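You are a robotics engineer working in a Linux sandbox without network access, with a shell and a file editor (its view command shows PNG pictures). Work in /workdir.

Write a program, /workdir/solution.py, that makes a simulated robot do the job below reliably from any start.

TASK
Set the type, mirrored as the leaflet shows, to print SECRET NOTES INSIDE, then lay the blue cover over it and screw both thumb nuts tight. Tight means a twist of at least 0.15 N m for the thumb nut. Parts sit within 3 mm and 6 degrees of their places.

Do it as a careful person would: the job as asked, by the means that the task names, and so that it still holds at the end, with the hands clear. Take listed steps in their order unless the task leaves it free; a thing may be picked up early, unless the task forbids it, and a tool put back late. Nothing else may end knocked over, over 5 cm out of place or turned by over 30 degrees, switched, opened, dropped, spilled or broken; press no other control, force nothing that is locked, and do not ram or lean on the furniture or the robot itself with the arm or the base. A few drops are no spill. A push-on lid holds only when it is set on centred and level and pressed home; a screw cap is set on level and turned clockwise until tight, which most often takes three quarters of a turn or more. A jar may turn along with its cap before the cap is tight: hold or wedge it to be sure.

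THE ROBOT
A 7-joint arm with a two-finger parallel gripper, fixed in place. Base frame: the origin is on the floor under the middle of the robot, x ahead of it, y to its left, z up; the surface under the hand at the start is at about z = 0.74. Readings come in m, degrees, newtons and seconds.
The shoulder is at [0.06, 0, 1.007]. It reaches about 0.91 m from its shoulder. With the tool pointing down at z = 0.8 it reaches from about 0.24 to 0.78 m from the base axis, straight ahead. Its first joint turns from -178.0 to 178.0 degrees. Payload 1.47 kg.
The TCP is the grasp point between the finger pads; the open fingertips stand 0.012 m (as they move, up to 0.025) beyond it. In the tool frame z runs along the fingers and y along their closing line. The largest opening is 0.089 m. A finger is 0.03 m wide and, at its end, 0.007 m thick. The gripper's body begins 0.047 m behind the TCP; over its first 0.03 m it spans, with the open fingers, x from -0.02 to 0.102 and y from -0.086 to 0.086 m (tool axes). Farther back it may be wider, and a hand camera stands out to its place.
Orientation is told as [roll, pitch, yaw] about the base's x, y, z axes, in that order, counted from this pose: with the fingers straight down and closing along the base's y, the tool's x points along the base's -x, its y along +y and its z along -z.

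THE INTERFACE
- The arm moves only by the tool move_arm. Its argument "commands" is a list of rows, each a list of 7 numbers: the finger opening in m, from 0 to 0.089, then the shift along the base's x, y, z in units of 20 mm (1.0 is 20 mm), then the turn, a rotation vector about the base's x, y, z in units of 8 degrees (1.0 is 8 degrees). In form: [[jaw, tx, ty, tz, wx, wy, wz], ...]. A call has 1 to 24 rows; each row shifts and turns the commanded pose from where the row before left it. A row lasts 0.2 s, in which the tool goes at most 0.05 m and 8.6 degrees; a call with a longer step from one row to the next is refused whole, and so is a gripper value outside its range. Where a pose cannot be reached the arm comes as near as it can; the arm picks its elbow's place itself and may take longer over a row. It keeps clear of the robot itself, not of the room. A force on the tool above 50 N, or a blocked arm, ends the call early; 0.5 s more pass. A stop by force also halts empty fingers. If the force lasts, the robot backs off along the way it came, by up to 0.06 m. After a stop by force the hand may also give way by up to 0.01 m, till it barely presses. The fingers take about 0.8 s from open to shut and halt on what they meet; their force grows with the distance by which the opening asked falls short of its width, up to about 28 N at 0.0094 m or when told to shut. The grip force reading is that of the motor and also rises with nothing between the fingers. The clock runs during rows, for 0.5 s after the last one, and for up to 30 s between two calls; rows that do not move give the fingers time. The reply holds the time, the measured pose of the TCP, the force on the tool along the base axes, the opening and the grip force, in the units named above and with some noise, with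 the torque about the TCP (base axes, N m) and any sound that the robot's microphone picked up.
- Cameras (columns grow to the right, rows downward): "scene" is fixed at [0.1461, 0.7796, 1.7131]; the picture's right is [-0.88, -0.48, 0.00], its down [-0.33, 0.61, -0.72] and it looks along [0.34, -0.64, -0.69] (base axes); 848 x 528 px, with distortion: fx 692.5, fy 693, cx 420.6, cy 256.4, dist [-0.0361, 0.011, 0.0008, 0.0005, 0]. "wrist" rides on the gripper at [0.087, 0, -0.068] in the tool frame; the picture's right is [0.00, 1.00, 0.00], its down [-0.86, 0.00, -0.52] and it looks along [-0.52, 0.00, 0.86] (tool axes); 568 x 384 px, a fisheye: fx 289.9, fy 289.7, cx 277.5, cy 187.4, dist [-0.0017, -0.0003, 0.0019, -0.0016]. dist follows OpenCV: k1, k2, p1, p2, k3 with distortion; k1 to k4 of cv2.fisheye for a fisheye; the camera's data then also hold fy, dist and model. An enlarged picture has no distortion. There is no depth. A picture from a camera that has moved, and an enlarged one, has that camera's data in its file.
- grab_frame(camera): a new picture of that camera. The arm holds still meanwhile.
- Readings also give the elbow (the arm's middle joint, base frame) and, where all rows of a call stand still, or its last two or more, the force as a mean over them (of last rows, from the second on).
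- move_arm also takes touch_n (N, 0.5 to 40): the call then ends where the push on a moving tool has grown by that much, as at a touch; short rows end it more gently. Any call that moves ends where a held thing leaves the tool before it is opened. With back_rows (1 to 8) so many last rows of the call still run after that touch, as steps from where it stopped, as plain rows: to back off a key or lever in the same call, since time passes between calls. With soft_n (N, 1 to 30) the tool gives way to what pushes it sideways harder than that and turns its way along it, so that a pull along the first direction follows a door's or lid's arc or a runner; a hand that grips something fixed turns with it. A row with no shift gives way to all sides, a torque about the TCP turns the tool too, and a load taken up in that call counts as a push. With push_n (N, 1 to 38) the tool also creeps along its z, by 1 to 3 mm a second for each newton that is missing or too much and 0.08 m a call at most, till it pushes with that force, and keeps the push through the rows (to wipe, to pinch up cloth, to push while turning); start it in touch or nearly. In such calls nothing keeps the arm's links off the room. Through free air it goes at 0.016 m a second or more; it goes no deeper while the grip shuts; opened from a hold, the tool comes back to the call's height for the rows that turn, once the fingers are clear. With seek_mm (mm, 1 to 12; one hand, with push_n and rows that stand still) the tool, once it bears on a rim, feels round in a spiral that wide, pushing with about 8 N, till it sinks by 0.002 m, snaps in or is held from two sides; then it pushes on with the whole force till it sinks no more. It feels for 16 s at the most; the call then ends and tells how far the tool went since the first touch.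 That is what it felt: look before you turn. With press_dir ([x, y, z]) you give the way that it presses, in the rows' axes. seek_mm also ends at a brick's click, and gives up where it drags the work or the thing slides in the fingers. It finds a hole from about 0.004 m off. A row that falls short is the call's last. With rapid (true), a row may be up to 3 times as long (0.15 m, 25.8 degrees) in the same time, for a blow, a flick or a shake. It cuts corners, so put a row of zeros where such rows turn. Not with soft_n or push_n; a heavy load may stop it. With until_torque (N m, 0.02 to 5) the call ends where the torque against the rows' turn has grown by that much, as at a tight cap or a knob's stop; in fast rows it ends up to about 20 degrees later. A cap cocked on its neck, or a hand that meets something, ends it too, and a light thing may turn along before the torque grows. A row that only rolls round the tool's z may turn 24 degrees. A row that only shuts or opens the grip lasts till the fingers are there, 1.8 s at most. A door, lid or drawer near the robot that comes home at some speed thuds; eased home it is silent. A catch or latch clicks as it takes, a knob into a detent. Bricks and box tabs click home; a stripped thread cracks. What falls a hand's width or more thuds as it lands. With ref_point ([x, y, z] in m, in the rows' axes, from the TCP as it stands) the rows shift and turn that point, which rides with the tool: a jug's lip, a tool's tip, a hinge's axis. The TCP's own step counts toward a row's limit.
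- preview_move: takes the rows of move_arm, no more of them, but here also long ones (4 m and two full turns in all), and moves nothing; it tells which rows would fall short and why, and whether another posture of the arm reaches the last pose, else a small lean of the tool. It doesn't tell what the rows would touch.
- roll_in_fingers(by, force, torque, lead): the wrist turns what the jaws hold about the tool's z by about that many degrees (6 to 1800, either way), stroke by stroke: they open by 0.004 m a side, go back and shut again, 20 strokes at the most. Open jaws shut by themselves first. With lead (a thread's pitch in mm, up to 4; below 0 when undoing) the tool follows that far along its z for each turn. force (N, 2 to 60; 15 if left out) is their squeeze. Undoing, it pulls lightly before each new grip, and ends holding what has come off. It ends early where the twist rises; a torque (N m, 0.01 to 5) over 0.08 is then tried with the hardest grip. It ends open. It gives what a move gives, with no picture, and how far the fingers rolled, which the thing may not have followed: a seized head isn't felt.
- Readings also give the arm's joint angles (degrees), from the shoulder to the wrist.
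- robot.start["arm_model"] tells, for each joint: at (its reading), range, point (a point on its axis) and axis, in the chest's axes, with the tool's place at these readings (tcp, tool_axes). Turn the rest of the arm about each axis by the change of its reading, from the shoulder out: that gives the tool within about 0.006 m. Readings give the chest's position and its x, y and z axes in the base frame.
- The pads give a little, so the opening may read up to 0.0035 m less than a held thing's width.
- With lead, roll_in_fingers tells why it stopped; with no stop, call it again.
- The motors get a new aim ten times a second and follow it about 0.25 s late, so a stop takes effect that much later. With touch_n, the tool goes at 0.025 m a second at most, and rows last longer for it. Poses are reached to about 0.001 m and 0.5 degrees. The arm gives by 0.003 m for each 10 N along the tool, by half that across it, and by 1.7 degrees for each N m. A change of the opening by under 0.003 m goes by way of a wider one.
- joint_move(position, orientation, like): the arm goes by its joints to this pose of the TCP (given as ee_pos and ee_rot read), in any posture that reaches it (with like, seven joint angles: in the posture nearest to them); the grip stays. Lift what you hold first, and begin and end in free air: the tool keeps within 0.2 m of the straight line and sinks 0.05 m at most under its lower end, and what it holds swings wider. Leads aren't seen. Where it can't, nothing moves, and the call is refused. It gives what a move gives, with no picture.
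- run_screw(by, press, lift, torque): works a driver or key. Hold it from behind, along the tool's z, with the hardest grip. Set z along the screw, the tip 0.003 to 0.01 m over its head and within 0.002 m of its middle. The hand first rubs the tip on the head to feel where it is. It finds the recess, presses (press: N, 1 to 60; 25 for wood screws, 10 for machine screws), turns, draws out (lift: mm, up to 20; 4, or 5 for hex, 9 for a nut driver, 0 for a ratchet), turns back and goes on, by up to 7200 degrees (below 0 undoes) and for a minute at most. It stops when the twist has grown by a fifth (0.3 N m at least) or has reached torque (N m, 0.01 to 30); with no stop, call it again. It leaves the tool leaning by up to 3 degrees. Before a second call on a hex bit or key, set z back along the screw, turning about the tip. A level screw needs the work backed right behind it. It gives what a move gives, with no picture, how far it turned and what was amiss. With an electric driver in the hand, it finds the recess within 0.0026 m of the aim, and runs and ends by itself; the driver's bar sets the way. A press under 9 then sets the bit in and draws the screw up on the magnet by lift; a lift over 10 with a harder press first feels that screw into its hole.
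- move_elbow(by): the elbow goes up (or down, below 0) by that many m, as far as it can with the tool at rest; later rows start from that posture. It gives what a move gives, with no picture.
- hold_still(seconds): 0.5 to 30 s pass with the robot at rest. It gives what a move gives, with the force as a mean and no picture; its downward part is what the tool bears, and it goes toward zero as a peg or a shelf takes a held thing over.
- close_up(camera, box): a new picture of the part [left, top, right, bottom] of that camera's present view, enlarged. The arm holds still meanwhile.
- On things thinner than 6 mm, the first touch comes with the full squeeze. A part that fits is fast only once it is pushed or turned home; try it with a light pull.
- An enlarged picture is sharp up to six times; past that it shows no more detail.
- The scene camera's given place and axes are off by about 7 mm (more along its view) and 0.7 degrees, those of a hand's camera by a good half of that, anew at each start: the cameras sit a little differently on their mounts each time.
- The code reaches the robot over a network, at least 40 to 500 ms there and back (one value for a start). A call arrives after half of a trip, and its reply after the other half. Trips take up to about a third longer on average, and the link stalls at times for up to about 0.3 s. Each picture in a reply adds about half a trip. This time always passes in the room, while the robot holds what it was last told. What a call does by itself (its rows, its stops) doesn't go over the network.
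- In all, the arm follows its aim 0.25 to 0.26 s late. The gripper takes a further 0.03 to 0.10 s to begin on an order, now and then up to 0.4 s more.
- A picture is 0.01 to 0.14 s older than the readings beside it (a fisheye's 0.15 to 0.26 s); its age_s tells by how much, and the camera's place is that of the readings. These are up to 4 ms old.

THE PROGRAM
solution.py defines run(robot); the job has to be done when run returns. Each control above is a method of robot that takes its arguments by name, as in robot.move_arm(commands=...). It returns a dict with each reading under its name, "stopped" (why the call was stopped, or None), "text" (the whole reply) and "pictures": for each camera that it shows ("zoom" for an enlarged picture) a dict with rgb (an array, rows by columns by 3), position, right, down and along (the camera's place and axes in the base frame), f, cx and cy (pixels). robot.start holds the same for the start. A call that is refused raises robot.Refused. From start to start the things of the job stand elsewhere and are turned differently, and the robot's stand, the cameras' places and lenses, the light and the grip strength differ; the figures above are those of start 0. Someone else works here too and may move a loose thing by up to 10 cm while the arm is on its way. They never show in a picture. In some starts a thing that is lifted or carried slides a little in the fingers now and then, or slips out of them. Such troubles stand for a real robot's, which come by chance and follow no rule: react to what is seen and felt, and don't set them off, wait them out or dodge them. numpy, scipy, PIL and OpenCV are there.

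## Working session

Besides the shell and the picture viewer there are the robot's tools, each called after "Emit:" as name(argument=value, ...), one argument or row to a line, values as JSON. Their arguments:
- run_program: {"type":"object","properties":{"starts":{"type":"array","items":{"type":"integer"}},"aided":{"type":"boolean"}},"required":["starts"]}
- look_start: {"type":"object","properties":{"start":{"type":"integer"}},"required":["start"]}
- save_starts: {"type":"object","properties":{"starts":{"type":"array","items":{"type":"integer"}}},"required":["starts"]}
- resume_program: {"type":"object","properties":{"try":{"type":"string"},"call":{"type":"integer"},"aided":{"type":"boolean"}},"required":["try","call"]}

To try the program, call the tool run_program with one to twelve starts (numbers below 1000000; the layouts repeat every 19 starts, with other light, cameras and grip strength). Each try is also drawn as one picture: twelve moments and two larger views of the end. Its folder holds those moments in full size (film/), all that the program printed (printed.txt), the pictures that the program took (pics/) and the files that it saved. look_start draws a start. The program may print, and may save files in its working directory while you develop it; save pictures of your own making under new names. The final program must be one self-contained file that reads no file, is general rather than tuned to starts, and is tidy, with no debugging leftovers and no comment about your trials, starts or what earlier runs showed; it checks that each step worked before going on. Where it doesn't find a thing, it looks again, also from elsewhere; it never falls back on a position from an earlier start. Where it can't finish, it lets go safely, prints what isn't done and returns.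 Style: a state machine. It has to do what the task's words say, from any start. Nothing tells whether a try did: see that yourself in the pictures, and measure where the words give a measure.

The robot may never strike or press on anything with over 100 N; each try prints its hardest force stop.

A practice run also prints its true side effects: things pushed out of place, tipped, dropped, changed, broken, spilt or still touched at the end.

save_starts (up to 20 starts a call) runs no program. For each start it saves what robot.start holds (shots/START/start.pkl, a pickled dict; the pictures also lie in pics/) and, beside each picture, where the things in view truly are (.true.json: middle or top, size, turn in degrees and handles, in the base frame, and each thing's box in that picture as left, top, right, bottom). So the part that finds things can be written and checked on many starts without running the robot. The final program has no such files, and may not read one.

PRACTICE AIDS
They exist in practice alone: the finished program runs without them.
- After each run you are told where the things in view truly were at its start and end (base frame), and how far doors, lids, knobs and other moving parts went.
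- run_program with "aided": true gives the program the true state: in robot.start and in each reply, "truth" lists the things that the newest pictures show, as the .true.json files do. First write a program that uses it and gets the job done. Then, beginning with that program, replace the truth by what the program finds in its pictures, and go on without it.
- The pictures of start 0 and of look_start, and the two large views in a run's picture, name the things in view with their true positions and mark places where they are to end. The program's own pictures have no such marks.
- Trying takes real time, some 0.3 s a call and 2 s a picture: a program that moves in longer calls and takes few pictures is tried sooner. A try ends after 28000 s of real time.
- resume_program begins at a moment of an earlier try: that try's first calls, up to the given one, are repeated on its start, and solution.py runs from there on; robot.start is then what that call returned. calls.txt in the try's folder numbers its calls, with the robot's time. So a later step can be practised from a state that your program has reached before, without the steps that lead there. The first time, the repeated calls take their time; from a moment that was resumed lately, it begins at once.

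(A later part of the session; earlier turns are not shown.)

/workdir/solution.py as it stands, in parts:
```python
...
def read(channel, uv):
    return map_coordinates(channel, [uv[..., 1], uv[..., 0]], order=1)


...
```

```bash
cd /workdir && cp -r src dev/src_v4 && cat > dev/final.py <<'EOF'
"""Build solution.py without the debug lines and report long lines and unused names."""
import ast, glob, re, sys, collections
text = ''.join(open(p).read() for p in sorted(glob.glob('/workdir/src/[a-z]_*.py')))
text = ''.join(l for l in text.splitlines(True) if '#DBG' not in l)
out = sys.argv[1] if len(sys.argv) > 1 else '/workdir/dev/final_out.py'
open(out, 'w').write(text)
tree = ast.parse(text)
lines = text.split('\n')
print(len(lines), 'lines; over 100:', sum(len(l) > 100 for l in lines))
loads = collections.Counter(n.id for n in ast.walk(tree) if isinstance(n, ast.Name) and isinstance(n.ctx, ast.Load))
attrs = collections.Counter(n.attr for n in ast.walk(tree) if isinstance(n, ast.Attribute) and isinstance(n.ctx, ast.Load))
for n in tree.body:
    names = []
    if isinstance(n, (ast.FunctionDef, ast.ClassDef)): names = [n.name]
    elif isinstance(n, ast.Assign): names = [m.id for t in n.targets for m in ast.walk(t) if isinstance(m, ast.Name)]
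    elif isinstance(n, (ast.Import, ast.ImportFrom)): names = [a.asname or a.name for a in n.names]
    for name in names:
        if not loads[name] and name != 'run': print('unused global', name)
for n in ast.walk(tree):
    if isinstance(n, ast.ClassDef):
        for m in n.body:
            if isinstance(m, ast.FunctionDef) and not attrs[m.name] and not m.name.startswith('__'): print('unused method', m.name)
    if isinstance(n, ast.Attribute) and isinstance(n.ctx, ast.Store) and not attrs[n.attr]: print('unused attr', n.attr, n.lineno)
    if isinstance(n, ast.FunctionDef):
        ld = {m.id for m in ast.walk(n) if isinstance(m, ast.Name) and isinstance(m.ctx, ast.Load)}
        st = {m.id for m in ast.walk(n) if isinstance(m, ast.Name) and isinstance(m.ctx, ast.Store)} | {a.arg for a in n.args.args}
        for name in st - ld - {'_', 'self'}: print('unused local', n.name, name)
import builtins
defined = {m.id for m in ast.walk(tree) if isinstance(m, ast.Name) and isinstance(m.ctx, ast.Store)} | {m.arg for m in ast.walk(tree) if isinstance(m, ast.arg)} | {m.name for m in ast.walk(tree) if isinstance(m, (ast.FunctionDef, ast.ClassDef, ast.ExceptHandler))} | {a.asname or a.name for m in ast.walk(tree) if isinstance(m, (ast.Import, ast.ImportFrom)) for a in m.names} | set(dir(builtins))
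print('undefined', set(loads) - defined)
for i, l in enumerate(lines):
    if re.match(r'(def |class |@|# ---)', l) and not lines[i-1].startswith('@') and i > 2:
        k = 0
        while not lines[i-1-k].strip(): k += 1
        if k != 2 and not (k == 1 and lines[i-2].startswith('# ---')): print('spacing', i + 1, l[:50], k)
    if re.match(r'    (def |# -- )', l) and lines[i-1].strip() and not lines[i-1].rstrip().endswith(('"""', ':')): print('spacing', i + 1, l[:50])
    if l != l.rstrip(): print('trailing', i + 1)
EOF
python3 dev/final.py; grep -nE '^.{101,}$' src/*.py | grep -v '#DBG' | sed 's/^src\///'
```

```text
2015 lines; over 100: 78
unused local look_around world
unused local fit_held_cover found
unused local start_nut found
undefined set()
spacing 2013 def run(robot): 1
a_base.py:201:    """The hand as boxes: fingertips, fingers, links and body, then what lies behind and the ribs."""
b_vision.py:275:        return (((abs(x) < 0.136) & (abs(y - 0.179) < 0.089) | (abs(x) < 0.192) & (abs(y - 0.179) < 0.032))
b_vision.py:281:    blue = cv2.morphologyEx((view.blue > 0.2).astype(np.float32), cv2.MORPH_CLOSE, np.ones((31, 31)))
b_vision.py:366:    probes = [nudged(np.eye(4), change, LEVEL) for change in np.r_[np.zeros((1, 3)), PROBES, -PROBES]]
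b_vision.py:430:            block = read_letter(view, 1.0 * (labels[spots[:, 1], spots[:, 0]] == label), centre, table)
b_vision.py:447:    score = cv2.filter2D(np.clip(warmth, 0, 0.9) * clear, -1, rim / rim.sum() - around / around.sum())
b_vision.py:462:    """How far the grey end of the stud lies below the top of the nut, or None if it doesn't show."""
b_vision.py:482:    """Where a block sits in the fingers, by the two ends of its wooden flank and then by its letter.
b_vision.py:507:        best = minimize(lambda x: -np.dot(parts(x, tint, blur), (1, 1.5, 0.7)), best, method="Nelder-Mead",
b_vision.py:523:STRAY_PARTS = {"stray block": (corners(FOOT), corners(STEM)), "stray nut": (nut_corners(np.eye(4)),)}
b_vision.py:552:        seen = [(view, uv[counts], read(warm, uv[counts])) for (view, warm, care), uv in zip(evidence, windows)
b_vision.py:558:            [view.project(point) - middle for view, middle in middles] + [50 * (point - near)]), near).x
b_vision.py:566:            change = least_squares(lambda x: shape(kind, nudged(pose, x, FREE), blur) - warm, np.zeros(6),
b_vision.py:568:                                   jac=lambda x: jacobian(lambda x: shape(kind, nudged(pose, x, FREE), blur), x)).x
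b_vision.py:575:        poses = [frame(near, heading, lean) @ frame((0, 0, -height), spin) for heading, lean, spin in ATTITUDES
b_vision.py:593:        return [find_plate(view, plate[2, 3], place_of(plate), 0.16, yaw_of(plate), 8) for view in views]
b_vision.py:595:    depth = max(np.arange(-0.03, 0.031, 0.004), key=lambda depth: sum(score for _, score in matches(depth)))
b_vision.py:608:        x = least_squares(lambda x: np.r_[residuals(x), 0.02 * x], x, loss="cauchy", f_scale=scale).x
b_vision.py:611:        found = [trace(view, view.light, pose, plate_edges(view, pose), reach, 0.02) for view in views]
c_arm.py:65:        self.send([(GIVE * np.clip(self.reply["contact_force"][2], 0, 10) * UP, np.zeros(3)), STILL])
c_arm.py:80:        """Turn what is between the fingers clockwise until it takes that torque; False if it didn't."""
c_arm.py:91:            blocked = np.linalg.norm(shift) > 0.01 or np.linalg.norm(self.reply["contact_force"]) > 4
d_world.py:1:# ---------------------------------------------------------------- what lies where, and how to take it
d_world.py:4:    return grid(*[np.linspace(low, high, int((high - low) / spacing) + 2) for low, high in zip(*box)])
d_world.py:12:NUT_SOLID = np.concatenate([circle(r, z) for r in (0.007, NUT_RADIUS) for z in (0, 0.006, NUT_HEIGHT)])
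d_world.py:44:    any on the table where it stands; its pose in the hand and the pitch to put it down are given."""
d_world.py:69:                                0.011 * (1 - abs(pitch) / 45), lift + (0.0105 if pitch else 0.0126), width)
d_world.py:77:    for pitch, twist in itertools.product(PITCHES, sorted(range(30, 331, 15), key=lambda t: abs(t - 200))):
d_world.py:89:        hand = corner_grasp(tab, yaw_of(tab), pitch, 0.015, -depth - 0.008 * np.sin(np.radians(abs(pitch))), width)
d_world.py:125:                (0, -15, -25, 25, 40, 55), (0.015, 0.008, 0.0, 0.022, 0.03), (0.002, 0.008, 0.014, 0.02)):
d_world.py:186:        spreads += [(cover.pose, half) for cover in self.loose("cover") for half in (COVER_BODY, COVER_TAB)]
d_world.py:192:        area = cv2.convexHull(np.float32(self.ground + list(apply(self.plate, PLATE_RIM[::9, 0])[:, :2])) * 1000)
d_world.py:193:        return [cv2.pointPolygonTest(area, tuple(point[:2] * 1000), True) > -1000 * margin for point in points]
d_world.py:202:        bare = [apply(pose, RUBBER_CORNERS[1::2] * [0.8, 0.8, 1]) for pose in blocks if pose[2, 2] > 0.99]
d_world.py:205:        bare += [apply(cover.pose @ frame((0, y, 0)), slab((COVER_BODY[0], 0.006), COVER_THICK, COVER_THICK, 1))
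d_world.py:207:        known, bare = (np.any([np.zeros(view.grey.shape), *map(view.silhouette, shapes)], 0) for shapes in (known, bare))
d_world.py:217:        clouds += [apply(thing.pose, solid_of(thing.kind)) for thing in self.things if thing is not but]
d_world.py:238:        roomy = (grasp for grasp in ways(thing) if self.has_room(grasp.hand, grasp.opening, obstacles, margin)
d_world.py:255:        underside = frame((*points.mean(0)[:2], points[:, 2].min()), round(yaw_of(hanging) / 90) * 90)
d_world.py:259:            if 50 < twist_of(hand) < 310 and is_sideways(hand) and self.has_room(hand, opening, obstacles, 0.008):
d_world.py:261:                again = self.grasp_for(Thing(kind, hand @ hold), 0.001 if kind in STRAY_PARTS else 0.008)
d_world.py:262:                if again and again.final and reachable(shifted(again.hand, 0.03 * spot * [1, 1, 0])):
d_world.py:278:        hub = np.r_[0.52, np.clip((start[1, 3] + goal[1, 3]) / 2, -0.25, 0.25), max(lifted[2, 3], goal[2, 3])]
d_world.py:282:            upright = [frame(place_of(end), yaw_of(end), min(15, pitch_of(end))) for end in (lifted, goal)]
d_world.py:287:            if all(reachable(pose, 0.008, 10) and gap(pose, opening, self.leaflet) > 0.008 for pose in poses[:-1]):
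e_job.py:45:        elif ends[:, 2].max() > world.table + GATE_HEIGHT and np.hypot(*ends.T[:2]).min() < GATE_REACH:
e_job.py:58:        goal = frame((*pose[:2, 3], max(pose[2, 3], self.world.table + CARRY)), yaw_of(pose), pitch_of(pose))
e_job.py:64:        pose = camera_over([x + aside[0] + 0.004 * (20 - pitch), y + aside[1], world.table + height], 180, pitch)
e_job.py:67:        while (not reachable(pose) or gap(pose, OPEN, world.leaflet) < 0.03) and np.hypot(*pose[:2, 3]) > 0.35:
e_job.py:83:        covers = [cover.pose for cover in world.loose("cover")] + [raised(world.plate, COVER_SEAT)] * world.covered
e_job.py:100:            for pose in (before, find_plate(view, world.table, (x, y), 0.28, yaw_of(before), 50)[0]):
e_job.py:126:                        np.linalg.norm(blob - other) > 0.025 for other in world.blobs + world.foreign):
e_job.py:131:        """Find the cover in a picture: on its seat, or at about one of these heights over the table."""
e_job.py:136:            pose, share, found = fit_edges(view, view.blue, guess, cover_edges, FREE, (0.005, 0.003, 0.0015), 0.01)
e_job.py:181:                far, near = (camera_over(middle + reach * sight, yaw, pitch) for reach in (0.25, 0.15))
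e_job.py:219:        rows = (((0.76, 33), (0.57, 22), (0.38, 14)), ((0.82, 40), (0.66, 28), (0.48, 18), (0.32, 10)))[turn % 2]
e_job.py:255:                        if thing.kind not in (*GLYPHS, "nut") or apart(thing.pose, frame(blob)) > 0.025]
e_job.py:270:        world.blobs = [other for other in world.blobs if np.linalg.norm(other - place_of(stray.pose)) > 0.03]
e_job.py:310:            options = [(thing, self.world.grasp_for(thing, self.margin, 2 * self.misses)) for thing in things]
e_job.py:335:        seen = [thing for thing in seen if thing and thing.kind == kind and apart(thing.pose, self.target.pose) < 0.012]
e_job.py:364:        if not (-0.004 < self.width - grasp.width < 0.002 if exact else abs(self.width - grasp.width) < 0.009):
e_job.py:405:        return self.holding() and arm.pose[2, 3] < hand[2, 3] + 0.015 and apart(arm.pose, hand) < 0.01
e_job.py:412:        hand = world.parking(kind, self.hold, pitch, self.width + 0.014, 0.3 * place_of(world.plate) + 0.7 * place_of(arm.pose))
e_job.py:479:        if self.holding() and max(0.0025, rim - 0.004) < arm.pose[2, 3] - seated[2, 3] < depth + 0.002:
e_job.py:492:        return pose if likeness > 0.85 and apart(pose, near) < 0.0025 and abs(wrap(yaw_of(pose) - yaw_of(near))) < 6 else None
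e_job.py:522:        view = self.look_down(x, y, 0.24, 25, 165, ((0, 0), (-0.03, 0.04), (0.02, -0.04), (0, 0))[turn])
e_job.py:532:        after = [index for index in world.type if any(other < index and CELLS[other][2] == CELLS[index][2] for other in wrong)]
e_job.py:539:        """Nudge the blocks that lean in their cells upright, between the very tips of the fingers."""
f_rest.py:17:        """Bring the plate's pose up to date by the letters; False if too few are where they were."""
f_rest.py:27:        fit = least_squares(lambda x: 1000 * (apply(nudged(world.plate, x, LEVEL), stood) - seen)[:, :2].ravel(),
f_rest.py:35:        hands = [self.world.plate @ frame((0, 0, COVER_SEAT + height), yaw) @ inverse(self.hold) for yaw in (0, 180)]
f_rest.py:49:        view = arm.feel(self.cover_hand(0.029), 3.0, rest=2) and self.holding() and self.fit_held_cover()
f_rest.py:73:        hand = min(hands, key=lambda hand: (not reachable(hand), abs(twist_of(hand) - twist_of(arm.pose))))
f_rest.py:106:        """The hand pose, ready to turn clockwise, in which the TCP is so high over the stud's foot."""
f_rest.py:123:            if share > 0.4 and (apart(hold, self.hold) < 0.0013 or self.tries["missed the stud"] % 2):
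f_rest.py:138:        """Turn the nut under a light push, and try with a light pull whether the thread has taken it."""
f_rest.py:228:        undone = {f"{len(CELLS) - len(world.set_cells)} blocks are not set": self.next_cell() is not None,
f_rest.py:231:        print(f"Stopped: {reason}. Not done: " + ", ".join(text for text in undone if undone[text]) + ".")
```

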